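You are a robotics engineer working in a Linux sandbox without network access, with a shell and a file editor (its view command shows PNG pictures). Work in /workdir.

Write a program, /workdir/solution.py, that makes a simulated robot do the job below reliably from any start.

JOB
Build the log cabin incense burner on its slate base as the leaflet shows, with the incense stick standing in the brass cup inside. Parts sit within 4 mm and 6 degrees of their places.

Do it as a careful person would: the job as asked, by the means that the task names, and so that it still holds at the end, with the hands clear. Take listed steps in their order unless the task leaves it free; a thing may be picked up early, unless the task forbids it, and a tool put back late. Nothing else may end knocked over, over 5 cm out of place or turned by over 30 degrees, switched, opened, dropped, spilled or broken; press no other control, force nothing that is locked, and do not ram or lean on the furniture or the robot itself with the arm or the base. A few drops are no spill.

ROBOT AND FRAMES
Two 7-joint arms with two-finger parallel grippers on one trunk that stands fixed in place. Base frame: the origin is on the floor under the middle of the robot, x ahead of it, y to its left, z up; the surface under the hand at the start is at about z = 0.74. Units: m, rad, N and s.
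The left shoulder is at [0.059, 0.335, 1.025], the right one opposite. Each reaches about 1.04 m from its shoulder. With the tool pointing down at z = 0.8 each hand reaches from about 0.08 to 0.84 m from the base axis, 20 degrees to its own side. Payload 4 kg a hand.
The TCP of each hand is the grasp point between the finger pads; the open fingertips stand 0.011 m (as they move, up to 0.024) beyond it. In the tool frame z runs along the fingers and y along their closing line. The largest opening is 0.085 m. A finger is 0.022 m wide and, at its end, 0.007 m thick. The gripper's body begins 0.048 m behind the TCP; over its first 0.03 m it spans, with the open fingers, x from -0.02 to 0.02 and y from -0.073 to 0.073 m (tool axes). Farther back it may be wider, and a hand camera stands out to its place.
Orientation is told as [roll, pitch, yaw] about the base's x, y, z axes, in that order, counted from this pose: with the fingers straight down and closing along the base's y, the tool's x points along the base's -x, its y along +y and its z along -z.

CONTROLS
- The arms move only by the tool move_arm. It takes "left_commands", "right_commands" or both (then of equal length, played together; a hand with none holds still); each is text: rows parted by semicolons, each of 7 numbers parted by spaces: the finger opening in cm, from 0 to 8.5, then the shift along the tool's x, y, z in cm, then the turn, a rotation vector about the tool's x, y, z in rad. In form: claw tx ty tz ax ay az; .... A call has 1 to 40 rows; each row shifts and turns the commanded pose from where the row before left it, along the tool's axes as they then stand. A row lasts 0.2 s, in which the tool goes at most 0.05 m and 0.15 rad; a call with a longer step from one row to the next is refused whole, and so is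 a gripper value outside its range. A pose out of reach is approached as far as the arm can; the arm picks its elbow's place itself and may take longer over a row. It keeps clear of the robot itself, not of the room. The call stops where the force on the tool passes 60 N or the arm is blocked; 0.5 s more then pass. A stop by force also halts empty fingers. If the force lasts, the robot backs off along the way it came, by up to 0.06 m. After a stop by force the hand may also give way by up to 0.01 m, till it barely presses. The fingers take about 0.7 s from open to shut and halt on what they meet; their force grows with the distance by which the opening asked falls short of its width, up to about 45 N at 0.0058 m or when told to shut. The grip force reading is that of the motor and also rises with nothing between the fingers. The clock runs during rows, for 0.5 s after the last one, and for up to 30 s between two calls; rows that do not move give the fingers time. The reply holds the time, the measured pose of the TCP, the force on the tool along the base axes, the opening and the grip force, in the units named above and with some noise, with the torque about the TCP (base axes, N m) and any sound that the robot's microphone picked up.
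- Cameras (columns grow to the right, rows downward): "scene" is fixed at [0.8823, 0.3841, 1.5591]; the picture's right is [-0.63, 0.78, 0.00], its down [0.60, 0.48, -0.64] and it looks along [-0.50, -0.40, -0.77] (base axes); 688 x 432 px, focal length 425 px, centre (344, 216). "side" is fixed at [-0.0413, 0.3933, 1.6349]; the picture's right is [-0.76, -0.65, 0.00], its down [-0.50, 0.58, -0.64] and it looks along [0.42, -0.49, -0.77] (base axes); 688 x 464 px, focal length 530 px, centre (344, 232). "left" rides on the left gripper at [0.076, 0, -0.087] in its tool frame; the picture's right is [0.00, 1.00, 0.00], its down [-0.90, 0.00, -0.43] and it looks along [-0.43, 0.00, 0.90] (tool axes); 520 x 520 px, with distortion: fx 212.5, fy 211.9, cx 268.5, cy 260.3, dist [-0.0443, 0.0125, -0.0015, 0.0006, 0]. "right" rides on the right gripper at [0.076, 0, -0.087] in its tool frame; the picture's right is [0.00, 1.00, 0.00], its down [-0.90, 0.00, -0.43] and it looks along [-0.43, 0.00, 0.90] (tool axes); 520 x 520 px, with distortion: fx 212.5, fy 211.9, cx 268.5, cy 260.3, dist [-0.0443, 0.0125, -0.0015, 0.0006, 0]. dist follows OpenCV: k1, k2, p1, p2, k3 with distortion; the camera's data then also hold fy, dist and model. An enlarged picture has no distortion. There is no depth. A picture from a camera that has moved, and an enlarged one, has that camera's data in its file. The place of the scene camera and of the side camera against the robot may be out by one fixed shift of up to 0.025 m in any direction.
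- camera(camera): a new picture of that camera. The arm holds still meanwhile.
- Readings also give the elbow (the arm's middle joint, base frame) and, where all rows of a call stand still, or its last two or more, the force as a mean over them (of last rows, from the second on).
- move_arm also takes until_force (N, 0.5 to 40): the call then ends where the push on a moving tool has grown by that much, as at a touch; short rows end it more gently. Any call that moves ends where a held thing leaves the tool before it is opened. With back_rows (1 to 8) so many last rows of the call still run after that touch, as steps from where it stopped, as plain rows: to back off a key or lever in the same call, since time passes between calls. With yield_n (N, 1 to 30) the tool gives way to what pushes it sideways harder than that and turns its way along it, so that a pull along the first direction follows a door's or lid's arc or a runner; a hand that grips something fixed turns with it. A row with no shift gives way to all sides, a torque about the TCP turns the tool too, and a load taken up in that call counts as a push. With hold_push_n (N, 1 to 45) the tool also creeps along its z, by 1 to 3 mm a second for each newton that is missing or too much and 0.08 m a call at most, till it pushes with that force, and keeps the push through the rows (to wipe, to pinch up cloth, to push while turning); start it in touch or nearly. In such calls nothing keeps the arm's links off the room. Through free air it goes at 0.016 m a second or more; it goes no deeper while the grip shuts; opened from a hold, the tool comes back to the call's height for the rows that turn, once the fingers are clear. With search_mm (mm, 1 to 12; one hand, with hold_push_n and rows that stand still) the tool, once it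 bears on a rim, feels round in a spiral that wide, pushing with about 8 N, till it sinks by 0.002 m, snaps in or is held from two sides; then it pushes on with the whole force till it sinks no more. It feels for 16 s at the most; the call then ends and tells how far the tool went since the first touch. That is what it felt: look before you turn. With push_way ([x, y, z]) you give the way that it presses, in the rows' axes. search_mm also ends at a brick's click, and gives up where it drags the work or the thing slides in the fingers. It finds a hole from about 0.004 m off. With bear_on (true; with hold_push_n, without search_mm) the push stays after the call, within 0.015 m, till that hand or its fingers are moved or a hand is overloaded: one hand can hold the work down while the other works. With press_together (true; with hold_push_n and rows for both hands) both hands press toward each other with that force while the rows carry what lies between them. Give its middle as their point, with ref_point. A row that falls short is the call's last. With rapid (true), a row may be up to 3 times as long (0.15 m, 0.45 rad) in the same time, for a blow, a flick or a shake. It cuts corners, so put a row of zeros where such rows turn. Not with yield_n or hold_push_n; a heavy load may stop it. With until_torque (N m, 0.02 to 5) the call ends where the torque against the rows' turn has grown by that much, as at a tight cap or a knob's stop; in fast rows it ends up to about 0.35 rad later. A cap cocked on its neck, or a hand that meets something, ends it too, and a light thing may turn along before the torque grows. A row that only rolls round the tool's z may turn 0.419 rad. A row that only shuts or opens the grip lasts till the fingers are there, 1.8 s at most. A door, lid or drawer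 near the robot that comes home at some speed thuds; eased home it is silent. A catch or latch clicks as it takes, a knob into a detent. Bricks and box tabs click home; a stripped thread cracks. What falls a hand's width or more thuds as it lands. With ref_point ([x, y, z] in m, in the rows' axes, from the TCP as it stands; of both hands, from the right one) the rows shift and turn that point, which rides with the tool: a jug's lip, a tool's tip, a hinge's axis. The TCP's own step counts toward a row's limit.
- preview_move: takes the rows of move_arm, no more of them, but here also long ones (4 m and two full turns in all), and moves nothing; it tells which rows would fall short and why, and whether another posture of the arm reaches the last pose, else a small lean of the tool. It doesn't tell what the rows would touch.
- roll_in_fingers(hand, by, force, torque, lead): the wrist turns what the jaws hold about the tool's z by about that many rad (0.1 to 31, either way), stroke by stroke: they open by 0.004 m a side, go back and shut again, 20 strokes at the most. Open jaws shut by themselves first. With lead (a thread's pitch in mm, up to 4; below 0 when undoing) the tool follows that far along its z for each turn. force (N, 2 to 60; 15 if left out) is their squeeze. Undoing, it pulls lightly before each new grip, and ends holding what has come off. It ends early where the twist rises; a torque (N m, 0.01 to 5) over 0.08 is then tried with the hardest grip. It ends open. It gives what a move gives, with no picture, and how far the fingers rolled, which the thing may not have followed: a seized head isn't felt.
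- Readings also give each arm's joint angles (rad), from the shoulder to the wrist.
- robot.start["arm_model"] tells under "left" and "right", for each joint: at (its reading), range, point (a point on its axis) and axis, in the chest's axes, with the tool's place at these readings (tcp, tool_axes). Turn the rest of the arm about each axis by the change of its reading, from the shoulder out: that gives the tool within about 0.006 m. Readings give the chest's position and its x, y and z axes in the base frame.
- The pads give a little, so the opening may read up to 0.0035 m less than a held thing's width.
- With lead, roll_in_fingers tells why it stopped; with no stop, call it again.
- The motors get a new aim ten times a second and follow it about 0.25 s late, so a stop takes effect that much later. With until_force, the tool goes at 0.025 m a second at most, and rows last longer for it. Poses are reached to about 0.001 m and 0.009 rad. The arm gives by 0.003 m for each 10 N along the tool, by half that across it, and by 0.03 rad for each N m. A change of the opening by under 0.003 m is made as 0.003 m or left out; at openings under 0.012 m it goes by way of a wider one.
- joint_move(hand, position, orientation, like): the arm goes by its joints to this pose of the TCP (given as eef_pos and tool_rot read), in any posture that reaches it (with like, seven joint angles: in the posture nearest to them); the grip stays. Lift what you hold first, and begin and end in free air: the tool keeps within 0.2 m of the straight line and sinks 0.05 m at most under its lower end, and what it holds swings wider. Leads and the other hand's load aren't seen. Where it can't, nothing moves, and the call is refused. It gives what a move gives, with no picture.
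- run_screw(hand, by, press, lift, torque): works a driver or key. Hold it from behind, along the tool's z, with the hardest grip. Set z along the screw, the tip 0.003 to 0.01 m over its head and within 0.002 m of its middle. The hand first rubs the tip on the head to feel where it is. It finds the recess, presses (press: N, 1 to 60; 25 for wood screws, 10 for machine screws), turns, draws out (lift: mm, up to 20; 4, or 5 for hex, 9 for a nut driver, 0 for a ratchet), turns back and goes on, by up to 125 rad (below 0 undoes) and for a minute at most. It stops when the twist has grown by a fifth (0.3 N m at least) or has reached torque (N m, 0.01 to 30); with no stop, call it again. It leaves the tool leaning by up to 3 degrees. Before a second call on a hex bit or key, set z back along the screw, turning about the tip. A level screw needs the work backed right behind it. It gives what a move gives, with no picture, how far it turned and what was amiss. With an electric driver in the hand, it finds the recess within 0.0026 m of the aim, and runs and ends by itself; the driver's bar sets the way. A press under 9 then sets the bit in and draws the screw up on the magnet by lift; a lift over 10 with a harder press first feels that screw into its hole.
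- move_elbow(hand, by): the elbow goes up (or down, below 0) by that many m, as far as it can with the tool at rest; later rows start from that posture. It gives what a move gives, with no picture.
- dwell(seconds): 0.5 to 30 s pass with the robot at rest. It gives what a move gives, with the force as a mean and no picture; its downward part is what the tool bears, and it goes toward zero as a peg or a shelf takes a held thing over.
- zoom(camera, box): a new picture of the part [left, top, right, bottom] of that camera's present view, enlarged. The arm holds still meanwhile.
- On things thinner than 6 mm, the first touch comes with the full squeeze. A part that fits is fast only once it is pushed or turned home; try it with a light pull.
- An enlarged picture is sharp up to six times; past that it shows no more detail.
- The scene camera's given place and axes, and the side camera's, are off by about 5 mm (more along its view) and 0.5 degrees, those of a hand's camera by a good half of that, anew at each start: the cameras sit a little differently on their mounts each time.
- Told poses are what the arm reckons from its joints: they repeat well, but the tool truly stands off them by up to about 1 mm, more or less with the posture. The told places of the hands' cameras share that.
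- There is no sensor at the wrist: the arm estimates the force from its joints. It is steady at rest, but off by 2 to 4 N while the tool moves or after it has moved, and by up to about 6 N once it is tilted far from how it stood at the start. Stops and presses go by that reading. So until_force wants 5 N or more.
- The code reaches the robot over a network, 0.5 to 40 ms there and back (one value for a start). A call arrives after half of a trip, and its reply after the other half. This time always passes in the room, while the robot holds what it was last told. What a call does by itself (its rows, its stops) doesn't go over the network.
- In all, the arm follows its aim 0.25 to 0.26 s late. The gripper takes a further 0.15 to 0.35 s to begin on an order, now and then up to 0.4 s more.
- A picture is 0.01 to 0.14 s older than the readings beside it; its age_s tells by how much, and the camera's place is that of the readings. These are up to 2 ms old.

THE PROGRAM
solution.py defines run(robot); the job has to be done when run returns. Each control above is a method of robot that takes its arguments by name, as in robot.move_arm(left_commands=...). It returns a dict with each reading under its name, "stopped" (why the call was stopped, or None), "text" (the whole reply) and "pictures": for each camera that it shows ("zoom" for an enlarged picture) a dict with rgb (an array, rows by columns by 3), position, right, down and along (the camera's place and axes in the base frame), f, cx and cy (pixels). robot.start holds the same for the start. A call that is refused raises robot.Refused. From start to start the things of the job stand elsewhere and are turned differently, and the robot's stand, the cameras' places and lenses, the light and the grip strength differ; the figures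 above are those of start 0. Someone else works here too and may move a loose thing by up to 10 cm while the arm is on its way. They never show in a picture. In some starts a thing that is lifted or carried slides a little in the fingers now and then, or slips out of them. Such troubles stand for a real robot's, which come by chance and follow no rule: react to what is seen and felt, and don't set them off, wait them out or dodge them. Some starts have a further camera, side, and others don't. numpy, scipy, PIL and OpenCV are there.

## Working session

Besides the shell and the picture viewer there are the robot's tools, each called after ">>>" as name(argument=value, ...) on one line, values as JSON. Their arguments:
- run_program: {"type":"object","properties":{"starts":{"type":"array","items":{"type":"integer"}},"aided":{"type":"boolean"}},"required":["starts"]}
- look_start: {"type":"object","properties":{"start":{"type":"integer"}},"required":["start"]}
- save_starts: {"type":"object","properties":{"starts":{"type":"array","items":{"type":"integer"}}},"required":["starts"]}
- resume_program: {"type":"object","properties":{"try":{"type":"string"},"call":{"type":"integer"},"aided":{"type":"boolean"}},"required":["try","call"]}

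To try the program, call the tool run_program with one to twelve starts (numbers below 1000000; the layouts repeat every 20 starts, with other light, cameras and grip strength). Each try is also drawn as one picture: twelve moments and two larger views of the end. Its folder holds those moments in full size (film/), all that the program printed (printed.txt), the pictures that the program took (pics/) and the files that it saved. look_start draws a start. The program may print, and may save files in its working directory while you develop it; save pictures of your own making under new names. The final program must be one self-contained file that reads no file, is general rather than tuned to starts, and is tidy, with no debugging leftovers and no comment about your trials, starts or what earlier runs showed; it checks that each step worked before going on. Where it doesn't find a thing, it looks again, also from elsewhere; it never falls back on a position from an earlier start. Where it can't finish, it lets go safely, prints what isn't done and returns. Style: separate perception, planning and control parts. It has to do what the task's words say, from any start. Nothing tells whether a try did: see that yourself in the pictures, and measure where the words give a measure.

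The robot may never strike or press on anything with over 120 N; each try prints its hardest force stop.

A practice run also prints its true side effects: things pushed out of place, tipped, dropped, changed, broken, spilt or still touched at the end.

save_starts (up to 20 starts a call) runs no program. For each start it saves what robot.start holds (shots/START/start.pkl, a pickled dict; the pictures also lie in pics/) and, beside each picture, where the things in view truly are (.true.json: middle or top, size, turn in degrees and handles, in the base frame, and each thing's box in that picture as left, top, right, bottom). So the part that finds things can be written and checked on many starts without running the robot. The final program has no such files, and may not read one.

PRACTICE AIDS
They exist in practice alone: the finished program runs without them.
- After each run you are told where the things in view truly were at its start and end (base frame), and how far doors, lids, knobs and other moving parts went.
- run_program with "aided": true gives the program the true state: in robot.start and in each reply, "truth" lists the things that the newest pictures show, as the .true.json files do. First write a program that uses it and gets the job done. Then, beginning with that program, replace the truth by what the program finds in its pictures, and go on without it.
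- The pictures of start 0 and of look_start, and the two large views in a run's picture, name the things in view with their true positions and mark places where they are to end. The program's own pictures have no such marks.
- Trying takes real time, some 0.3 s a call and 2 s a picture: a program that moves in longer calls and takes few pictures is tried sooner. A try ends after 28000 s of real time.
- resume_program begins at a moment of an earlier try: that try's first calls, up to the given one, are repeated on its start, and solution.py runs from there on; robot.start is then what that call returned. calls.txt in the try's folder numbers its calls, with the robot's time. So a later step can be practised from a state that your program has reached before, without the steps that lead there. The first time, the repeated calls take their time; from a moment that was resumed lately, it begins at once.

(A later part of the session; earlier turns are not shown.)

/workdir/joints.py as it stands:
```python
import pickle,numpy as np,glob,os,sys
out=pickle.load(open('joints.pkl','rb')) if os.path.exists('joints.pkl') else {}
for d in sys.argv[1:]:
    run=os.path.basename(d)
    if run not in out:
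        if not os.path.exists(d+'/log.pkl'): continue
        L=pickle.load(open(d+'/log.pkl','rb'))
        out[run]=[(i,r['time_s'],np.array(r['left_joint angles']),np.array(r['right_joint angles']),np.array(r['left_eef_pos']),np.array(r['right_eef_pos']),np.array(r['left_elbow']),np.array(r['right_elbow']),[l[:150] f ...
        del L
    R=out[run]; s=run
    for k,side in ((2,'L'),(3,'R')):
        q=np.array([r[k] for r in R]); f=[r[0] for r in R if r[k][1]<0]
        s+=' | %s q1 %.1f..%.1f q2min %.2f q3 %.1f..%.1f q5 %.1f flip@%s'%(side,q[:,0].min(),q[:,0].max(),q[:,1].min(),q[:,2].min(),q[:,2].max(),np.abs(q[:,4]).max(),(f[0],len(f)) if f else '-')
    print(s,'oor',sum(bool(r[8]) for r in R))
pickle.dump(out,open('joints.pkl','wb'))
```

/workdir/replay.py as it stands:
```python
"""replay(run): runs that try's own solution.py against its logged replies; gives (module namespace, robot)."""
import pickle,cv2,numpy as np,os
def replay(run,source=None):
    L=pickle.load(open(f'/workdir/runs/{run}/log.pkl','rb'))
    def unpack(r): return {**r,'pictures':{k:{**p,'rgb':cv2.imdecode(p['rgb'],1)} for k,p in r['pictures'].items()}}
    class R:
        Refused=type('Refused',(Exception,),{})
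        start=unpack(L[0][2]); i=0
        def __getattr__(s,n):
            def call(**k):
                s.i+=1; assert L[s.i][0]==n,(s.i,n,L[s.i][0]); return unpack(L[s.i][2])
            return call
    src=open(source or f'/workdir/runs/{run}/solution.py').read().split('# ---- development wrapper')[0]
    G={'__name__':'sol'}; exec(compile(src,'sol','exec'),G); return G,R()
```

>>> run_program(starts=[125,135,136,137,138,139,140,141,142,143,144,145])

```text
start 125: the program ran to its end; ended at 458 s after 301 calls; force stops 0; side effects: none; picture: runs/031_start125/film.png
truly, at the start (base frame, m): slate base middle [0.538, -0.089, 0.754], turned -92.0 degrees; incense stick middle [0.299, 0.088, 0.755], turned 25.0 degrees; short notched log middle [0.334, -0.138, 0.753], turned 165.0 degrees; long notched log middle [0.291, 0.252, 0.753], turned -84.0 degrees; short notched log middle [0.329, -0.248, 0.753], turned -11.0 degrees; long notched log middle [0.342, 0.23, 0.753], turned -90.0 degrees; short notched log middle [0.272, -0.461, 0.753], turned -100.0 degrees; long notched log middle [0.41, 0.232, 0.753], turned -89.0 degrees; short notched log middle [0.38, -0.452, 0.753], turned 89.0 degrees; long notched log middle [0.462, 0.219, 0.753], turned -90.0 degrees; cabin gable middle [0.533, 0.267, 0.772], turned -93.0 degrees; cabin gable middle [0.604, 0.181, 0.772], turned 111.0 degrees; cabin doorway middle [0.235, 0.255, 0.768], turned 92.0 degrees; cabin roof middle [0.544, -0.361, 0.786], turned -100.0 degrees; stone chimney middle [0.382, -0.055, 0.757], turned -67.0 degrees; log cabin leaflet middle [0.787, 0.063, 0.873], turned -84.0 degrees
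truly, at the end (base frame, m): slate base middle [0.538, -0.089, 0.754], turned -92.0 degrees; incense stick middle [0.552, -0.089, 0.774], turned -29.0 degrees; short notched log middle [0.554, -0.02, 0.769], turned 178.0 degrees; long notched log middle [0.503, -0.087, 0.808], turned -92.0 degrees; short notched log middle [0.549, -0.16, 0.769], turned -2.0 degrees; long notched log middle [0.603, -0.091, 0.808], turned -92.0 degrees; short notched log middle [0.55, -0.159, 0.795], turned 178.0 degrees; long notched log middle [0.602, -0.091, 0.782], turned -92.0 degrees; short notched log middle [0.555, -0.02, 0.795], turned 178.0 degrees; long notched log middle [0.502, -0.088, 0.782], turned -92.0 degrees; cabin gable middle [0.555, -0.02, 0.84], turned 178.0 degrees; cabin gable middle [0.55, -0.16, 0.84], turned 178.0 degrees; cabin doorway middle [0.472, -0.086, 0.784], turned -92.0 degrees; cabin roof middle [0.552, -0.09, 0.861], turned -92.0 degrees; stone chimney middle [0.553, -0.089, 0.91], turned -92.0 degrees
the cabin is built
END t=458 real=1004 cpu=78 calls=301

start 135: the program ran to its end; ended at 463 s after 300 calls; force stops 0; side effects: none; picture: runs/031_start135/film.png
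truly, at the start (base frame, m): slate base middle [0.53, -0.046, 0.754], turned 179.0 degrees; incense stick middle [0.31, -0.037, 0.755], turned 82.0 degrees; short notched log middle [0.524, -0.239, 0.753], turned -166.0 degrees; long notched log middle [0.28, 0.23, 0.753], turned -90.0 degrees; short notched log middle [0.337, -0.324, 0.753], turned 1.0 degrees; long notched log middle [0.229, 0.229, 0.753], turned 90.0 degrees; short notched log middle [0.316, -0.368, 0.753], turned 0.0 degrees; long notched log middle [0.402, 0.183, 0.753], turned -94.0 degrees; short notched log middle [0.445, -0.491, 0.753], turned 67.0 degrees; long notched log middle [0.345, 0.256, 0.753], turned 93.0 degrees; cabin gable middle [0.465, 0.214, 0.772], turned 84.0 degrees; cabin gable middle [0.611, 0.267, 0.772], turned 39.0 degrees; cabin doorway middle [0.29, -0.186, 0.768], turned -35.0 degrees; cabin roof middle [0.648, -0.382, 0.786], turned -1.0 degrees; stone chimney middle [0.341, -0.121, 0.757], turned 126.0 degrees; log cabin leaflet middle [0.78, -0.056, 0.873], turned -85.0 degrees
truly, at the end (base frame, m): slate base middle [0.53, -0.046, 0.754], turned 179.0 degrees; incense stick middle [0.53, -0.059, 0.774], turned 116.0 degrees; short notched log middle [0.46, -0.058, 0.769], turned -91.0 degrees; long notched log middle [0.531, -0.008, 0.808], turned 179.0 degrees; short notched log middle [0.46, -0.057, 0.795], turned 89.0 degrees; long notched log middle [0.529, -0.108, 0.808], turned -2.0 degrees; short notched log middle [0.6, -0.061, 0.795], turned 89.0 degrees; long notched log middle [0.531, -0.009, 0.782], turned 179.0 degrees; short notched log middle [0.6, -0.06, 0.769], turned 89.0 degrees; long notched log middle [0.529, -0.109, 0.782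], turned -1.0 degrees; cabin gable middle [0.46, -0.056, 0.84], turned 89.0 degrees; cabin gable middle [0.6, -0.06, 0.84], turned 89.0 degrees; cabin doorway middle [0.532, 0.022, 0.784], turned 179.0 degrees; cabin roof middle [0.53, -0.058, 0.861], turned -2.0 degrees; stone chimney middle [0.53, -0.058, 0.91], turned 178.0 degrees
the cabin is built
END t=464 real=1029 cpu=74 calls=300

start 136: the program ran to its end; ended at 564 s after 342 calls; force stops 0; side effects: none; picture: runs/031_start136/film.png
truly, at the start (base frame, m): slate base middle [0.622, 0.061, 0.754], turned -15.0 degrees; incense stick middle [0.441, 0.03, 0.755], turned 81.0 degrees; short notched log middle [0.472, -0.129, 0.753], turned 1.0 degrees; long notched log middle [0.423, 0.239, 0.753], turned -103.0 degrees; short notched log middle [0.477, -0.244, 0.753], turned 13.0 degrees; long notched log middle [0.502, 0.324, 0.753], turned -85.0 degrees; short notched log middle [0.446, -0.306, 0.753], turned -178.0 degrees; long notched log middle [0.559, 0.308, 0.753], turned -89.0 degrees; short notched log middle [0.515, -0.426, 0.753], turned -24.0 degrees; long notched log middle [0.652, 0.388, 0.753], turned 82.0 degrees; cabin gable middle [0.712, 0.313, 0.772], turned -93.0 degrees; cabin gable middle [0.822, 0.407, 0.772], turned -19.0 degrees; cabin doorway middle [0.424, -0.074, 0.768], turned -160.0 degrees; cabin roof middle [0.688, -0.211, 0.786], turned -81.0 degrees; stone chimney middle [0.417, 0.096, 0.757], turned -34.0 degrees
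truly, at the end (base frame, m): slate base middle [0.622, 0.061, 0.754], turned -15.0 degrees; incense stick middle [0.625, 0.074, 0.774], turned 133.0 degrees; short notched log middle [0.558, 0.092, 0.769], turned 75.0 degrees; long notched log middle [0.64, 0.123, 0.808], turned 165.0 degrees; short notched log middle [0.693, 0.055, 0.769], turned -105.0 degrees; long notched log middle [0.613, 0.026, 0.808], turned 165.0 degrees; short notched log middle [0.694, 0.056, 0.795], turned 75.0 degrees; long notched log middle [0.639, 0.122, 0.782], turned -15.0 degrees; short notched log middle [0.559, 0.093, 0.795], turned 74.0 degrees; long notched log middle [0.613, 0.025, 0.782], turned -15.0 degrees; cabin gable middle [0.559, 0.093, 0.84], turned -105.0 degrees; cabin gable middle [0.695, 0.056, 0.84], turned -105.0 degrees; cabin doorway middle [0.605, -0.003, 0.784], turned -16.0 degrees; cabin roof middle [0.627, 0.075, 0.861], turned 165.0 degrees; stone chimney middle [0.627, 0.075, 0.91], turned -15.0 degrees
the doorway is not where it was; looking again
the gable slipped out of the fingers; looking again
the cabin is built
END t=564 real=1201 cpu=99 calls=342

start 137: the program ran to its end; ended at 468 s after 301 calls; force stops 0; side effects: none; picture: runs/031_start137/film.png
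truly, at the start (base frame, m): slate base middle [0.524, -0.015, 0.754], turned 152.0 degrees; incense stick middle [0.3, -0.021, 0.755], turned -75.0 degrees; short notched log middle [0.376, -0.208, 0.753], turned 0.0 degrees; long notched log middle [0.306, 0.218, 0.753], turned -90.0 degrees; short notched log middle [0.373, -0.263, 0.753], turned 169.0 degrees; long notched log middle [0.385, 0.302, 0.753], turned -79.0 degrees; short notched log middle [0.496, -0.345, 0.753], turned 82.0 degrees; long notched log middle [0.457, 0.4, 0.753], turned 84.0 degrees; short notched log middle [0.392, -0.392, 0.753], turned -95.0 degrees; long notched log middle [0.518, 0.351, 0.753], turned 93.0 degrees; cabin gable middle [0.604, 0.223, 0.772], turned -68.0 degrees; cabin gable middle [0.763, 0.343, 0.772], turned 16.0 degrees; cabin doorway middle [0.316, -0.097, 0.768], turned -60.0 degrees; cabin roof middle [0.701, -0.37, 0.786], turned -166.0 degrees; stone chimney middle [0.489, 0.203, 0.757], turned -48.0 degrees
truly, at the end (base frame, m): slate base middle [0.524, -0.015, 0.754], turned 152.0 degrees; incense stick middle [0.519, -0.028, 0.774], turned -29.0 degrees; short notched log middle [0.58, -0.06, 0.769], turned 62.0 degrees; long notched log middle [0.495, -0.072, 0.808], turned 152.0 degrees; short notched log middle [0.456, 0.006, 0.769], turned -118.0 degrees; long notched log middle [0.542, 0.017, 0.808], turned 152.0 degrees; short notched log middle [0.581, -0.06, 0.795], turned 62.0 degrees; long notched log middle [0.542, 0.017, 0.782], turned -28.0 degrees; short notched log middle [0.457, 0.006, 0.795], turned -118.0 degrees; long notched log middle [0.495, -0.072, 0.782], turned -28.0 degrees; cabin gable middle [0.457, 0.005, 0.84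], turned -118.0 degrees; cabin gable middle [0.58, -0.06, 0.84], turned -118.0 degrees; cabin doorway middle [0.556, 0.044, 0.784], turned 152.0 degrees; cabin roof middle [0.518, -0.028, 0.861], turned 152.0 degrees; stone chimney middle [0.519, -0.027, 0.91], turned -28.0 degrees
the cabin is built
END t=468 real=1037 cpu=72 calls=301

start 138: the program ran to its end; ended at 516 s after 341 calls; force stops 0; side effects: none; picture: runs/031_start138/film.png
truly, at the start (base frame, m): slate base middle [0.471, 0.0, 0.754], turned -90.0 degrees; incense stick middle [0.602, -0.133, 0.755], turned 133.0 degrees; short notched log middle [0.264, -0.133, 0.753], turned 79.0 degrees; long notched log middle [0.282, 0.286, 0.753], turned 95.0 degrees; short notched log middle [0.346, -0.253, 0.753], turned 178.0 degrees; long notched log middle [0.342, 0.3, 0.753], turned -83.0 degrees; short notched log middle [0.467, -0.189, 0.753], turned 14.0 degrees; long notched log middle [0.404, 0.228, 0.753], turned -93.0 degrees; short notched log middle [0.358, -0.415, 0.753], turned -133.0 degrees; long notched log middle [0.498, 0.232, 0.753], turned -76.0 degrees; cabin gable middle [0.596, 0.209, 0.772], turned 106.0 degrees; cabin gable middle [0.718, 0.243, 0.772], turned 62.0 degrees; cabin doorway middle [0.284, 0.056, 0.768], turned -40.0 degrees; cabin roof middle [0.553, -0.428, 0.786], turned 99.0 degrees; stone chimney middle [0.271, -0.019, 0.757], turned -11.0 degrees; log cabin leaflet middle [0.782, -0.077, 0.873], turned -85.0 degrees
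truly, at the end (base frame, m): slate base middle [0.472, 0.0, 0.754], turned -90.0 degrees; incense stick middle [0.485, 0.0, 0.774], turned 151.0 degrees; short notched log middle [0.485, 0.069, 0.769], turned -180.0 degrees; long notched log middle [0.435, 0.0, 0.808], turned 90.0 degrees; short notched log middle [0.485, -0.071, 0.795], turned 180.0 degrees; long notched log middle [0.535, -0.001, 0.808], turned -90.0 degrees; short notched log middle [0.485, -0.071, 0.769], turned 0.0 degrees; long notched log middle [0.435, -0.001, 0.782], turned -90.0 degrees; short notched log middle [0.486, 0.07, 0.795], turned 0.0 degrees; long notched log middle [0.535, -0.001, 0.782], turned -90.0 degrees; cabin gable middle [0.485, 0.07, 0.84], turned 180.0 degrees; cabin gable middle [0.485, -0.07, 0.84], turned 0.0 degrees; cabin doorway middle [0.405, -0.001, 0.784], turned -90.0 degrees; cabin roof middle [0.485, -0.001, 0.861], turned 90.0 degrees; stone chimney middle [0.486, -0.001, 0.91], turned 0.0 degrees
the long log slipped out of the fingers; looking again
the chimney is not where it was; looking again
the cabin is built
END t=516 real=1123 cpu=103 calls=341

start 139: the program ran to its end; ended at 455 s after 301 calls; force stops 0; side effects: none; picture: runs/031_start139/film.png
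truly, at the start (base frame, m): slate base middle [0.605, -0.035, 0.754], turned -92.0 degrees; incense stick middle [0.447, -0.074, 0.755], turned 63.0 degrees; short notched log middle [0.417, -0.194, 0.753], turned -1.0 degrees; long notched log middle [0.372, 0.297, 0.753], turned -94.0 degrees; short notched log middle [0.435, -0.26, 0.753], turned -9.0 degrees; long notched log middle [0.444, 0.334, 0.753], turned -100.0 degrees; short notched log middle [0.479, -0.336, 0.753], turned 16.0 degrees; long notched log middle [0.523, 0.281, 0.753], turned -91.0 degrees; short notched log middle [0.543, -0.504, 0.753], turned -142.0 degrees; long notched log middle [0.566, 0.28, 0.753], turned -90.0 degrees; cabin gable middle [0.744, 0.184, 0.772], turned 66.0 degrees; cabin gable middle [0.683, 0.336, 0.772], turned 4.0 degrees; cabin doorway middle [0.428, 0.136, 0.768], turned -33.0 degrees; cabin roof middle [0.692, -0.288, 0.786], turned -89.0 degrees; stone chimney middle [0.447, 0.068, 0.757], turned 31.0 degrees
truly, at the end (base frame, m): slate base middle [0.605, -0.035, 0.754], turned -92.0 degrees; incense stick middle [0.62, -0.035, 0.774], turned 107.0 degrees; short notched log middle [0.622, 0.035, 0.769], turned -3.0 degrees; long notched log middle [0.67, -0.037, 0.782], turned 88.0 degrees; short notched log middle [0.622, 0.035, 0.795], turned -2.0 degrees; long notched log middle [0.57, -0.033, 0.782], turned -92.0 degrees; short notched log middle [0.617, -0.105, 0.769], turned -2.0 degrees; long notched log middle [0.669, -0.038, 0.808], turned -92.0 degrees; short notched log middle [0.617, -0.105, 0.795], turned 178.0 degrees; long notched log middle [0.569, -0.033, 0.808], turned -92.0 degrees; cabin gable middle [0.616, -0.105, 0.84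], turned -2.0 degrees; cabin gable middle [0.621, 0.035, 0.84], turned -2.0 degrees; cabin doorway middle [0.539, -0.032, 0.784], turned -92.0 degrees; cabin roof middle [0.619, -0.036, 0.861], turned -92.0 degrees; stone chimney middle [0.619, -0.036, 0.91], turned -2.0 degrees
the cabin is built
END t=455 real=985 cpu=71 calls=301

start 140: the program ran to its end; ended at 476 s after 301 calls; force stops 0; side effects: none; picture: runs/031_start140/film.png
truly, at the start (base frame, m): slate base middle [0.531, -0.054, 0.754], turned -95.0 degrees; incense stick middle [0.321, -0.001, 0.755], turned 43.0 degrees; short notched log middle [0.254, -0.284, 0.753], turned -74.0 degrees; long notched log middle [0.272, 0.312, 0.753], turned -79.0 degrees; short notched log middle [0.376, -0.32, 0.753], turned 35.0 degrees; long notched log middle [0.35, 0.298, 0.753], turned -84.0 degrees; short notched log middle [0.468, -0.514, 0.753], turned 17.0 degrees; long notched log middle [0.414, 0.238, 0.753], turned -91.0 degrees; short notched log middle [0.319, -0.121, 0.753], turned -2.0 degrees; long notched log middle [0.463, 0.228, 0.753], turned -93.0 degrees; cabin gable middle [0.535, 0.234, 0.772], turned -85.0 degrees; cabin gable middle [0.614, 0.242, 0.772], turned -103.0 degrees; cabin doorway middle [0.359, 0.109, 0.768], turned 119.0 degrees; cabin roof middle [0.572, -0.286, 0.786], turned -178.0 degrees; stone chimney middle [0.249, 0.051, 0.757], turned 133.0 degrees; log cabin leaflet middle [0.799, -0.04, 0.873], turned -90.0 degrees
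truly, at the end (base frame, m): slate base middle [0.531, -0.054, 0.754], turned -95.0 degrees; incense stick middle [0.545, -0.056, 0.774], turned 71.0 degrees; short notched log middle [0.551, 0.015, 0.795], turned -4.0 degrees; long notched log middle [0.595, -0.059, 0.808], turned -95.0 degrees; short notched log middle [0.539, -0.125, 0.795], turned -5.0 degrees; long notched log middle [0.496, -0.051, 0.808], turned -95.0 degrees; short notched log middle [0.55, 0.015, 0.769], turned -5.0 degrees; long notched log middle [0.495, -0.051, 0.782], turned -95.0 degrees; short notched log middle [0.539, -0.125, 0.769], turned -4.0 degrees; long notched log middle [0.595, -0.059, 0.782], turned -95.0 degrees; cabin gable middle [0.54, -0.125, 0.84], turned 175.0 degrees; cabin gable middle [0.55, 0.015, 0.84], turned 175.0 degrees; cabin doorway middle [0.465, -0.048, 0.784], turned -95.0 degrees; cabin roof middle [0.545, -0.056, 0.861], turned -94.0 degrees; stone chimney middle [0.545, -0.056, 0.91], turned 86.0 degrees
the cabin is built
END t=476 real=1047 cpu=77 calls=301

start 141: the program ran to its end; ended at 467 s after 301 calls; force stops 0; side effects: none; picture: runs/031_start141/film.png
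truly, at the start (base frame, m): slate base middle [0.594, 0.006, 0.754], turned -170.0 degrees; incense stick middle [0.675, -0.229, 0.755], turned -107.0 degrees; short notched log middle [0.511, -0.192, 0.753], turned -5.0 degrees; long notched log middle [0.426, 0.318, 0.753], turned -101.0 degrees; short notched log middle [0.39, -0.229, 0.753], turned 94.0 degrees; long notched log middle [0.492, 0.28, 0.753], turned -90.0 degrees; short notched log middle [0.53, -0.297, 0.753], turned 44.0 degrees; long notched log middle [0.55, 0.388, 0.753], turned -82.0 degrees; short notched log middle [0.497, -0.505, 0.753], turned 170.0 degrees; long notched log middle [0.63, 0.272, 0.753], turned -91.0 degrees; cabin gable middle [0.698, 0.235, 0.772], turned -97.0 degrees; cabin gable middle [0.82, 0.309, 0.772], turned -35.0 degrees; cabin doorway middle [0.56, 0.173, 0.768], turned -67.0 degrees; cabin roof middle [0.732, -0.381, 0.786], turned -107.0 degrees; stone chimney middle [0.418, -0.013, 0.757], turned -110.0 degrees; log cabin leaflet middle [0.86, -0.016, 0.873], turned -88.0 degrees
truly, at the end (base frame, m): slate base middle [0.594, 0.006, 0.754], turned -170.0 degrees; incense stick middle [0.597, -0.007, 0.774], turned -83.0 degrees; short notched log middle [0.528, -0.019, 0.769], turned -80.0 degrees; long notched log middle [0.605, -0.057, 0.808], turned -170.0 degrees; short notched log middle [0.665, 0.004, 0.795], turned -80.0 degrees; long notched log middle [0.588, 0.042, 0.782], turned -170.0 degrees; short notched log middle [0.527, -0.019, 0.795], turned 100.0 degrees; long notched log middle [0.605, -0.056, 0.782], turned -170.0 degrees; short notched log middle [0.666, 0.004, 0.769], turned -80.0 degrees; long notched log middle [0.588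, 0.042, 0.808], turned -170.0 degrees; cabin gable middle [0.527, -0.019, 0.84], turned -80.0 degrees; cabin gable middle [0.666, 0.005, 0.84], turned -80.0 degrees; cabin doorway middle [0.583, 0.072, 0.784], turned -171.0 degrees; cabin roof middle [0.597, -0.007, 0.861], turned -170.0 degrees; stone chimney middle [0.598, -0.006, 0.91], turned -170.0 degrees
the cabin is built
END t=467 real=1028 cpu=73 calls=301

start 142: the program ran to its end; ended at 551 s after 334 calls; force stops 0; side effects: none; picture: runs/031_start142/film.png
truly, at the start (base frame, m): slate base middle [0.502, 0.068, 0.754], turned 114.0 degrees; incense stick middle [0.566, -0.104, 0.755], turned 27.0 degrees; short notched log middle [0.35, -0.152, 0.753], turned 9.0 degrees; long notched log middle [0.275, 0.296, 0.753], turned -100.0 degrees; short notched log middle [0.313, -0.227, 0.753], turned -1.0 degrees; long notched log middle [0.338, 0.351, 0.753], turned -94.0 degrees; short notched log middle [0.34, -0.27, 0.753], turned 0.0 degrees; long notched log middle [0.399, 0.356, 0.753], turned -93.0 degrees; short notched log middle [0.303, -0.438, 0.753], turned 78.0 degrees; long notched log middle [0.46, 0.357, 0.753], turned -84.0 degrees; cabin gable middle [0.521, 0.347, 0.772], turned -89.0 degrees; cabin gable middle [0.581, 0.431, 0.772], turned -93.0 degrees; cabin doorway middle [0.271, 0.116, 0.768], turned -101.0 degrees; cabin roof middle [0.556, -0.284, 0.786], turned -103.0 degrees; stone chimney middle [0.315, -0.046, 0.757], turned -165.0 degrees
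truly, at the end (base frame, m): slate base middle [0.502, 0.068, 0.754], turned 114.0 degrees; incense stick middle [0.491, 0.062, 0.774], turned 40.0 degrees; short notched log middle [0.52, -0.002, 0.769], turned 24.0 degrees; long notched log middle [0.536, 0.083, 0.808], turned -66.0 degrees; short notched log middle [0.52, -0.002, 0.795], turned 25.0 degrees; long notched log middle [0.536, 0.082, 0.782], turned -65.0 degrees; short notched log middle [0.462, 0.125, 0.795], turned 25.0 degrees; long notched log middle [0.444, 0.041, 0.782], turned 115.0 degrees; short notched log middle [0.461, 0.126, 0.769], turned 24.0 degrees; long notched log middle [0.445, 0.041, 0.808], turned -65.0 degrees; cabin gable middle [0.52, -0.001, 0.84], turned -156.0 degrees; cabin gable middle [0.462, 0.126, 0.84], turned -156.0 degrees; cabin doorway middle [0.564, 0.095, 0.784], turned 114.0 degrees; cabin roof middle [0.491, 0.063, 0.861], turned -65.0 degrees; stone chimney middle [0.492, 0.064, 0.91], turned -155.0 degrees
the long log is not where it was; looking again
the cabin is built
END t=552 real=1233 cpu=111 calls=334

start 143: the program ran to its end; ended at 625 s after 368 calls; force stops 0; side effects: none; picture: runs/031_start143/film.png
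truly, at the start (base frame, m): slate base middle [0.549, -0.085, 0.754], turned -98.0 degrees; incense stick middle [0.361, -0.149, 0.755], turned -35.0 degrees; short notched log middle [0.407, -0.507, 0.753], turned 99.0 degrees; long notched log middle [0.354, 0.155, 0.753], turned -87.0 degrees; short notched log middle [0.418, -0.286, 0.753], turned -7.0 degrees; long notched log middle [0.428, 0.172, 0.753], turned -92.0 degrees; short notched log middle [0.436, -0.37, 0.753], turned -11.0 degrees; long notched log middle [0.52, 0.227, 0.753], turned -88.0 degrees; short notched log middle [0.528, -0.541, 0.753], turned 150.0 degrees; long notched log middle [0.566, 0.23, 0.753], turned -90.0 degrees; cabin gable middle [0.806, 0.252, 0.772], turned 93.0 degrees; cabin gable middle [0.678, 0.229, 0.772], turned 160.0 degrees; cabin doorway middle [0.709, 0.054, 0.768], turned -54.0 degrees; cabin roof middle [0.64, -0.34, 0.786], turned -90.0 degrees; stone chimney middle [0.481, 0.079, 0.757], turned 170.0 degrees; log cabin leaflet middle [0.868, -0.078, 0.873], turned -86.0 degrees
truly, at the end (base frame, m): slate base middle [0.549, -0.085, 0.754], turned -98.0 degrees; incense stick middle [0.563, -0.087, 0.774], turned 5.0 degrees; short notched log middle [0.572, -0.017, 0.769], turned 172.0 degrees; long notched log middle [0.513, -0.08, 0.782], turned -98.0 degrees; short notched log middle [0.573, -0.017, 0.795], turned -8.0 degrees; long notched log middle [0.613, -0.094, 0.782], turned -98.0 degrees; short notched log middle [0.554, -0.156, 0.795], turned -8.0 degrees; long notched log middle [0.515, -0.08, 0.808], turned -98.0 degrees; short notched log middle [0.553, -0.156, 0.769], turned 172.0 degrees; long notched log middle [0.614, -0.093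, 0.808], turned 82.0 degrees; cabin gable middle [0.555, -0.156, 0.84], turned 172.0 degrees; cabin gable middle [0.573, -0.017, 0.84], turned 173.0 degrees; cabin doorway middle [0.485, -0.075, 0.784], turned -98.0 degrees; cabin roof middle [0.564, -0.086, 0.861], turned -98.0 degrees; stone chimney middle [0.565, -0.086, 0.91], turned 172.0 degrees
the long log slipped out of the fingers; looking again
the cabin is built
END t=625 real=1395 cpu=153 calls=368

start 144: the program ran to its end; ended at 655 s after 371 calls; force stops 0; side effects: none; picture: runs/031_start144/film.png
truly, at the start (base frame, m): slate base middle [0.538, 0.041, 0.754], turned -76.0 degrees; incense stick middle [0.305, -0.09, 0.755], turned -21.0 degrees; short notched log middle [0.415, -0.154, 0.753], turned 0.0 degrees; long notched log middle [0.289, 0.355, 0.753], turned -87.0 degrees; short notched log middle [0.387, -0.222, 0.753], turned -6.0 degrees; long notched log middle [0.429, 0.341, 0.753], turned -80.0 degrees; short notched log middle [0.403, -0.306, 0.753], turned -170.0 degrees; long notched log middle [0.353, 0.383, 0.753], turned 87.0 degrees; short notched log middle [0.452, -0.433, 0.753], turned -91.0 degrees; long notched log middle [0.714, 0.2, 0.753], turned 89.0 degrees; cabin gable middle [0.598, 0.269, 0.772], turned 79.0 degrees; cabin gable middle [0.605, 0.471, 0.772], turned -152.0 degrees; cabin doorway middle [0.375, -0.084, 0.768], turned 139.0 degrees; cabin roof middle [0.599, -0.264, 0.786], turned -90.0 degrees; stone chimney middle [0.361, -0.018, 0.757], turned 99.0 degrees; log cabin leaflet middle [0.857, 0.055, 0.873], turned -90.0 degrees
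truly, at the end (base frame, m): slate base middle [0.538, 0.041, 0.754], turned -76.0 degrees; incense stick middle [0.552, 0.044, 0.774], turned 28.0 degrees; short notched log middle [0.535, 0.112, 0.795], turned 13.0 degrees; long notched log middle [0.502, 0.032, 0.808], turned -77.0 degrees; short notched log middle [0.567, -0.024, 0.795], turned 13.0 degrees; long notched log middle [0.502, 0.032, 0.782], turned 104.0 degrees; short notched log middle [0.568, -0.024, 0.769], turned -166.0 degrees; long notched log middle [0.6, 0.055, 0.808], turned 103.0 degrees; short notched log middle [0.535, 0.112, 0.769], turned 14.0 degrees; long notched log middle [0.6, 0.055, 0.782], turned 103.0 degrees; cabin gable middle [0.567, -0.025, 0.84], turned 14.0 degrees; cabin gable middle [0.535, 0.112, 0.84], turned -167.0 degrees; cabin doorway middle [0.473, 0.026, 0.784], turned -77.0 degrees; cabin roof middle [0.551, 0.044, 0.861], turned -77.0 degrees; stone chimney middle [0.551, 0.044, 0.91], turned 104.0 degrees
the short log slipped out of the fingers; looking again
the short log is not where it was; looking again
the long log slipped out of the fingers; looking again
the cabin is built
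END t=655 real=1418 cpu=149 calls=371

start 145: the program ran to its end; ended at 486 s after 319 calls; force stops 0; side effects: none; picture: runs/031_start145/film.png
truly, at the start (base frame, m): slate base middle [0.538, -0.089, 0.754], turned -92.0 degrees; incense stick middle [0.299, 0.088, 0.755], turned 25.0 degrees; short notched log middle [0.334, -0.138, 0.753], turned 165.0 degrees; long notched log middle [0.291, 0.252, 0.753], turned -84.0 degrees; short notched log middle [0.329, -0.248, 0.753], turned -11.0 degrees; long notched log middle [0.342, 0.23, 0.753], turned -90.0 degrees; short notched log middle [0.272, -0.461, 0.753], turned -100.0 degrees; long notched log middle [0.41, 0.232, 0.753], turned -89.0 degrees; short notched log middle [0.38, -0.452, 0.753], turned 89.0 degrees; long notched log middle [0.462, 0.219, 0.753], turned -90.0 degrees; cabin gable middle [0.533, 0.267, 0.772], turned -93.0 degrees; cabin gable middle [0.604, 0.181, 0.772], turned 111.0 degrees; cabin doorway middle [0.235, 0.255, 0.768], turned 92.0 degrees; cabin roof middle [0.544, -0.361, 0.786], turned -100.0 degrees; stone chimney middle [0.382, -0.055, 0.757], turned -67.0 degrees; log cabin leaflet middle [0.787, 0.063, 0.873], turned -84.0 degrees
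truly, at the end (base frame, m): slate base middle [0.538, -0.089, 0.754], turned -92.0 degrees; incense stick middle [0.552, -0.09, 0.774], turned 65.0 degrees; short notched log middle [0.554, -0.02, 0.769], turned 178.0 degrees; long notched log middle [0.502, -0.088, 0.808], turned -92.0 degrees; short notched log middle [0.55, -0.16, 0.769], turned -2.0 degrees; long notched log middle [0.602, -0.091, 0.808], turned -92.0 degrees; short notched log middle [0.55, -0.16, 0.795], turned 178.0 degrees; long notched log middle [0.602, -0.091, 0.782], turned 88.0 degrees; short notched log middle [0.554, -0.02, 0.795], turned 178.0 degrees; long notched log middle [0.503, -0.089, 0.782], turned -92.0 degrees; cabin gable middle [0.554, -0.019, 0.84], turned 178.0 degrees; cabin gable middle [0.55, -0.159, 0.84], turned 178.0 degrees; cabin doorway middle [0.473, -0.087, 0.784], turned -93.0 degrees; cabin roof middle [0.552, -0.089, 0.861], turned -92.0 degrees; stone chimney middle [0.552, -0.089, 0.91], turned -92.0 degrees
the long log is not where it was; looking again
the cabin is built
END t=486 real=1122 cpu=93 calls=319
```

```bash
cd /workdir; cat chk.py; python3 chk.py <<'E'
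125,538 -89 -92,I 552 -89 774 0,S 554 -20 769 178,L 503 -87 808 -92,S 549 -160 769 -2,L 603 -91 808 -92,S 550 -159 795 178,L 602 -91 782 -92,S 555 -20 795 178,L 502 -88 782 -92,G 555 -20 840 178,G 550 -160 840 178,D 472 -86 784 -92,R 552 -90 861 -92,C 553 -89 910 -92
135,530 -46 179,I 530 -59 774 0,S 460 -58 769 -91,L 531 -8 808 179,S 460 -57 795 89,L 529 -108 808 -2,S 600 -61 795 89,L 531 -9 782 179,S 600 -60 769 89,L 529 -109 782 -1,G 460 -56 840 89,G 600 -60 840 89,D 532 22 784 179,R 530 -58 861 -2,C 530 -58 910 178
136,622 61 -15,I 625 74 774 0,S 558 92 769 75,L 640 123 808 165,S 693 55 769 -105,L 613 26 808 165,S 694 56 795 75,L 639 122 782 -15,S 559 93 795 74,L 613 25 782 -15,G 559 93 840 -105,G 695 56 840 -105,D 605 -3 784 -16,R 627 75 861 165,C 627 75 910 -15
137,524 -15 152,I 519 -28 774 0,S 580 -60 769 62,L 495 -72 808 152,S 456 6 769 -118,L 542 17 808 152,S 581 -60 795 62,L 542 17 782 -28,S 457 6 795 -118,L 495 -72 782 -28,G 457 5 840 -118,G 580 -60 840 -118,D 556 44 784 152,R 518 -28 861 152,C 519 -27 910 -28
138,472 0 -90,I 485 0 774 0,S 485 69 769 -180,L 435 0 808 90,S 485 -71 795 180,L 535 -1 808 -90,S 485 -71 769 0,L 435 -1 782 -90,S 486 70 795 0,L 535 -1 782 -90,G 485 70 840 180,G 485 -70 840 0,D 405 -1 784 -90,R 485 -1 861 90,C 486 -1 910 0
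139,605 -35 -92,I 620 -35 774 0,S 622 35 769 -3,L 670 -37 782 88,S 622 35 795 -2,L 570 -33 782 -92,S 617 -105 769 -2,L 669 -38 808 -92,S 617 -105 795 178,L 569 -33 808 -92,G 616 -105 840 -2,G 621 35 840 -2,D 539 -32 784 -92,R 619 -36 861 -92,C 619 -36 910 -2
140,531 -54 -95,I 545 -56 774 0,S 551 15 795 -4,L 595 -59 808 -95,S 539 -125 795 -5,L 496 -51 808 -95,S 550 15 769 -5,L 495 -51 782 -95,S 539 -125 769 -4,L 595 -59 782 -95,G 540 -125 840 175,G 550 15 840 175,D 465 -48 784 -95,R 545 -56 861 -94,C 545 -56 910 86
141,594 6 -170,I 597 -7 774 0,S 528 -19 769 -80,L 605 -57 808 -170,S 665 4 795 -80,L 588 42 782 -170,S 527 -19 795 100,L 605 -56 782 -170,S 666 4 769 -80,L 588 42 808 -170,G 527 -19 840 -80,G 666 5 840 -80,D 583 72 784 -171,R 597 -7 861 -170,C 598 -6 910 -170
142,502 68 114,I 491 62 774 0,S 520 -2 769 24,L 536 83 808 -66,S 520 -2 795 25,L 536 82 782 -65,S 462 125 795 25,L 444 41 782 115,S 461 126 769 24,L 445 41 808 -65,G 520 -1 840 -156,G 462 126 840 -156,D 564 95 784 114,R 491 63 861 -65,C 492 64 910 -155
143,549 -85 -98,I 563 -87 774 0,S 572 -17 769 172,L 513 -80 782 -98,S 573 -17 795 -8,L 613 -94 782 -98,S 554 -156 795 -8,L 515 -80 808 -98,S 553 -156 769 172,L 614 -93 808 82,G 555 -156 840 172,G 573 -17 840 173,D 485 -75 784 -98,R 564 -86 861 -98,C 565 -86 910 172
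144,538 41 -76,I 552 44 774 0,S 535 112 795 13,L 502 32 808 -77,S 567 -24 795 13,L 502 32 782 104,S 568 -24 769 -166,L 600 55 808 103,S 535 112 769 14,L 600 55 782 103,G 567 -25 840 14,G 535 112 840 -167,D 473 26 784 -77,R 551 44 861 -77,C 551 44 910 104
145,538 -89 -92,I 552 -90 774 0,S 554 -20 769 178,L 502 -88 808 -92,S 550 -160 769 -2,L 602 -91 808 -92,S 550 -160 795 178,L 602 -91 782 88,S 554 -20 795 178,L 503 -89 782 -92,G 554 -19 840 178,G 550 -159 840 178,D 473 -87 784 -93,R 552 -89 861 -92,C 552 -89 910 -92
E
python3 joints.py runs/031_*; grep "TROUBLE\|UNWIND\|unwound\|PUSH\|HANDOVER\|move.*False" runs/031_*/trace.txt | cut -c1-190
```

```text
"""lines: start | base x y yaw | then parts as letter x y z yaw (mm, deg)"""
import sys,numpy as np
PL={'I':[(0,0,774,None)],'S':[(x,0,z,90) for x in(-70,70) for z in(769,795)],'L':[(0,y,z,0) for y in(-50,50) for z in(782,808)],
    'G':[(-70,0,840,90),(70,0,840,90)],'D':[(0,-80.7,784,0)],'R':[(0,0,861,0)],'C':[(0,0,910,0)]}
SYM={'S':180,'L':180,'G':180,'D':360,'R':180,'C':90}
for line in sys.stdin:
    if not line.strip(): continue
    name,b,*parts=line.split(','); bx,by,a=map(float,b.split()); c,s=np.cos(np.radians(a)),np.sin(np.radians(a)); R=np.array([[c,-s],[s,c]]); o=np.array([bx,by])+R@[0,13.7]
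    used=set(); worst=(0,''); wa=0
    for p in parts:
        k,*v=p.split(); x,y,z,yaw=map(float,v); l=R.T@(np.array([x,y])-o)
        d,i=min((np.linalg.norm([l[0]-q[0],l[1]-q[1],z-q[2]]),i) for i,q in enumerate(PL[k])); used.add((k,i)); worst=max(worst,(d,k))
        if k!='I': wa=max(wa,abs((yaw-a-PL[k][i][3]+SYM[k]/2)%SYM[k]-SYM[k]/2))
    print(name,'slots',len(used),'worst %.1f mm (%s)'%worst,'%.0f deg'%wa)
125 slots 14 worst 1.5 mm (L) 0 deg
135 slots 14 worst 2.5 mm (G) 1 deg
136 slots 14 worst 1.8 mm (G) 1 deg
137 slots 14 worst 1.7 mm (I) 0 deg
138 slots 14 worst 1.2 mm (L) 0 deg
139 slots 14 worst 1.5 mm (L) 1 deg
140 slots 14 worst 1.5 mm (G) 1 deg
141 slots 14 worst 2.2 mm (C) 1 deg
142 slots 14 worst 3.0 mm (C) 1 deg
143 slots 14 worst 2.6 mm (C) 1 deg
144 slots 14 worst 1.9 mm (G) 1 deg
145 slots 14 worst 2.0 mm (D) 1 deg
031_start125 | L q1 -0.7..1.1 q2min 0.09 q3 -0.4..0.6 q5 0.3 flip@- | R q1 -1.5..1.0 q2min 0.09 q3 -1.0..0.3 q5 0.8 flip@- oor 0
031_start135 | L q1 -0.8..1.0 q2min 0.09 q3 -1.0..0.3 q5 0.8 flip@- | R q1 -0.9..1.0 q2min 0.10 q3 -1.4..0.1 q5 0.8 flip@- oor 0
031_start136 | L q1 -1.4..0.9 q2min 0.14 q3 -1.4..-0.1 q5 0.9 flip@- | R q1 -0.7..0.9 q2min 0.10 q3 -0.7..0.5 q5 0.4 flip@- oor 0
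031_start137 | L q1 -1.2..1.1 q2min 0.10 q3 -1.1..0.7 q5 0.7 flip@- | R q1 -0.3..1.1 q2min 0.09 q3 -0.7..0.9 q5 0.3 flip@- oor 0
031_start138 | L q1 -0.9..1.1 q2min 0.08 q3 -1.0..0.5 q5 0.8 flip@- | R q1 -0.3..1.2 q2min 0.09 q3 -0.4..1.1 q5 0.7 flip@- oor 0
031_start139 | L q1 -1.5..0.8 q2min 0.13 q3 -1.2..-0.0 q5 1.0 flip@- | R q1 -0.6..0.9 q2min 0.10 q3 -0.9..0.5 q5 0.5 flip@- oor 0
031_start140 | L q1 -0.8..1.1 q2min 0.09 q3 -0.7..0.5 q5 0.4 flip@- | R q1 -0.9..1.2 q2min 0.09 q3 -0.7..0.6 q5 0.6 flip@- oor 0
031_start141 | L q1 -1.4..0.6 q2min 0.15 q3 -1.5..-0.0 q5 0.8 flip@- | R q1 -0.9..0.9 q2min 0.10 q3 -1.0..0.6 q5 0.8 flip@- oor 0
031_start142 | L q1 -1.0..1.1 q2min 0.09 q3 -0.8..1.1 q5 0.7 flip@- | R q1 -0.5..1.4 q2min 0.10 q3 -0.3..1.2 q5 0.5 flip@- oor 0
031_start143 | L q1 -0.9..0.9 q2min 0.09 q3 -0.9..0.4 q5 1.0 flip@- | R q1 -0.5..1.1 q2min 0.09 q3 -0.9..1.1 q5 1.7 flip@- oor 0
031_start144 | L q1 -1.1..0.8 q2min 0.09 q3 -0.9..0.4 q5 0.8 flip@- | R q1 -0.9..1.1 q2min 0.09 q3 -0.8..0.5 q5 0.6 flip@- oor 0
031_start145 | L q1 -0.9..1.0 q2min 0.10 q3 -0.8..0.6 q5 0.5 flip@- | R q1 -1.4..1.0 q2min 0.09 q3 -1.0..0.5 q5 0.8 flip@- oor 0
runs/031_start136/trace.txt: 300.4 #187 TROUBLE the doorway is not where it was [423 -74 740] 18.4s after grasp []
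runs/031_start136/trace.txt: 380.6 #230 TROUBLE the gable slipped out of the fingers [711 312 866] 1.6s after grasp ['stopped in row 5 (left hand): the held thing left the tool; the comman']
runs/031_start138/trace.txt: 267.5 #176 TROUBLE the long log slipped out of the fingers [389 225 880] 3.1s after grasp ['heard: thud', 'stopped in row 11 (right hand): the held thing left th
runs/031_start138/trace.txt: 456.8 #299 TROUBLE the chimney is not where it was [270 -19 740] 18.3s after grasp []
runs/031_start142/trace.txt: 149.6 #86 TROUBLE the long log is not where it was [275 296 752] 19.7s after grasp []
runs/031_start142/trace.txt: 261.1 #140   move left False stopped in row 3 (left hand): the force on the tool changed by as much as was asked; the c left [0.1 0.5 -2.9] 0.5deg F [-0.4 0.8 -1
runs/031_start142/trace.txt: 335.2 #192   move right False stopped in row 3 (right hand): the force on the tool changed by as much as was asked; the  left [-0.6 -0.2 -2.7] 0.3deg F [0.3 -1.1
runs/031_start142/trace.txt: 504.6 #299   move right False stopped in row 3 (right hand): the force on the tool changed by as much as was asked; the  left [0.2 0.3 -6.0] 0.5deg F [-0.2 -0.1 
runs/031_start143/trace.txt: 245.5 #159 TROUBLE the long log slipped out of the fingers [560 184 857] 2.4s after grasp ['heard: thud', 'stopped in row 8 (left hand): the held thing left the 
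runs/031_start143/trace.txt: 269.5 #174 PUSH ('left', 'long log 0.88 [549 229 753] r1 up[0.00 1.00 0.00];', '[-3 128 0]')
runs/031_start143/trace.txt: 369.8 #210 HANDOVER from left
runs/031_start143/trace.txt: 407.7 #227   move right False stopped in row 1 (right hand): the force on the tool changed by as much as was asked; the  left [-0.2 -0.8 -2.7] 0.4deg F [0.1 -0.9
runs/031_start144/trace.txt: 111.4 #55 TROUBLE the short log slipped out of the fingers [417 -155 833] 1.7s after grasp ['stopped in row 4 (left hand): the held thing left the tool; the comm
runs/031_start144/trace.txt: 296.6 #162 TROUBLE the short log is not where it was [418 -178 754] 36.9s after grasp []
runs/031_start144/trace.txt: 403.6 #222 TROUBLE the long log slipped out of the fingers [292 347 859] 2.0s after grasp ['stopped in row 6 (right hand): the held thing left the tool; the comm
runs/031_start145/trace.txt: 138.8 #85 TROUBLE the long log is not where it was [463 219 753] 16.7s after grasp []
```

View /workdir/runs/031_start144/film.png

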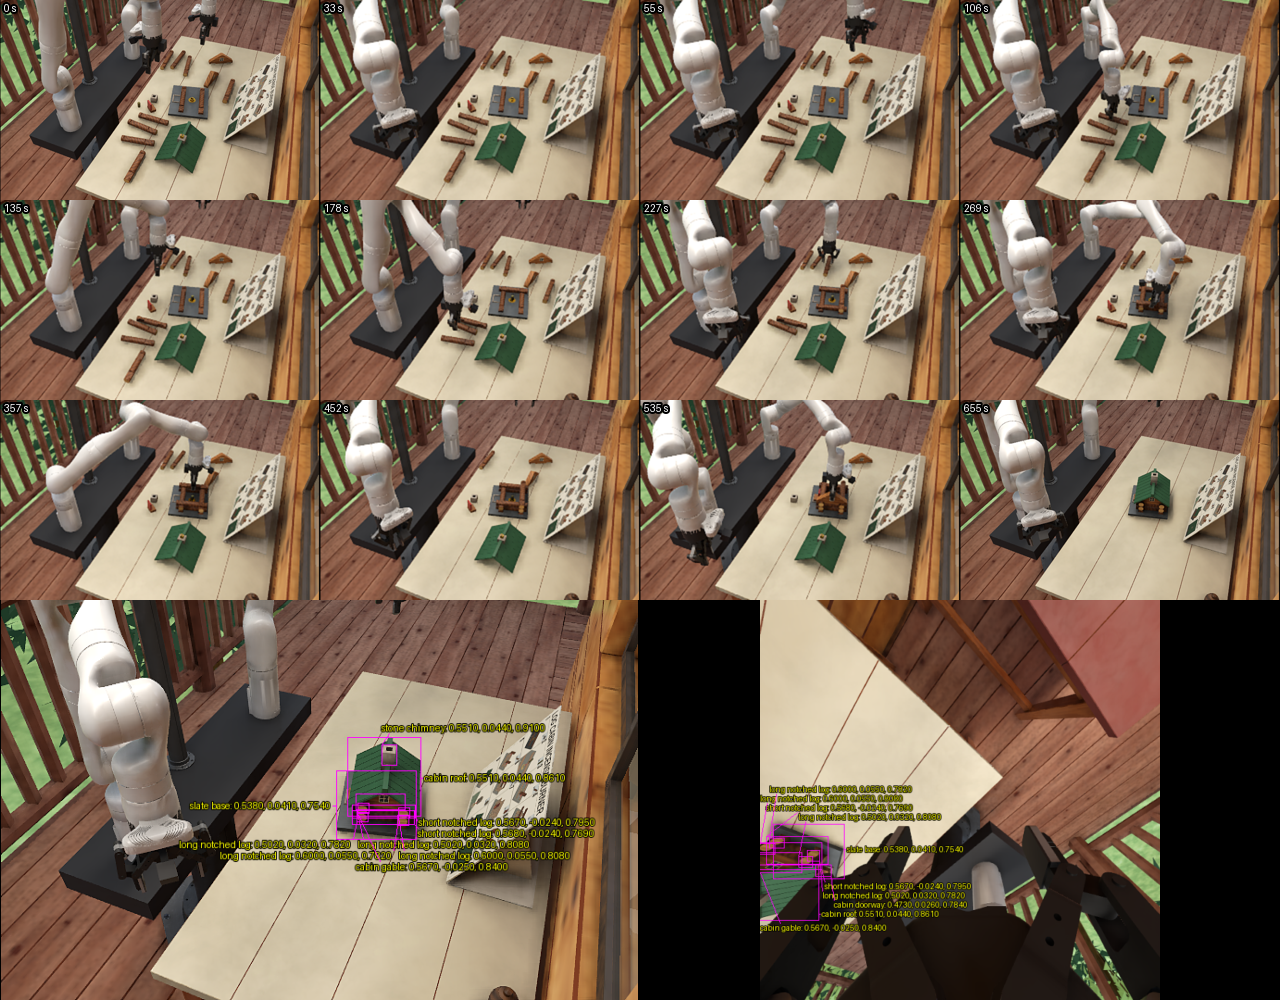

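```bash
cd /workdir; rm -rf src_v8; cp -r src src_v8
rm -rf runs/02[0-7]_*/pics; du -sh runs
```

```text
7.8G	runs
```

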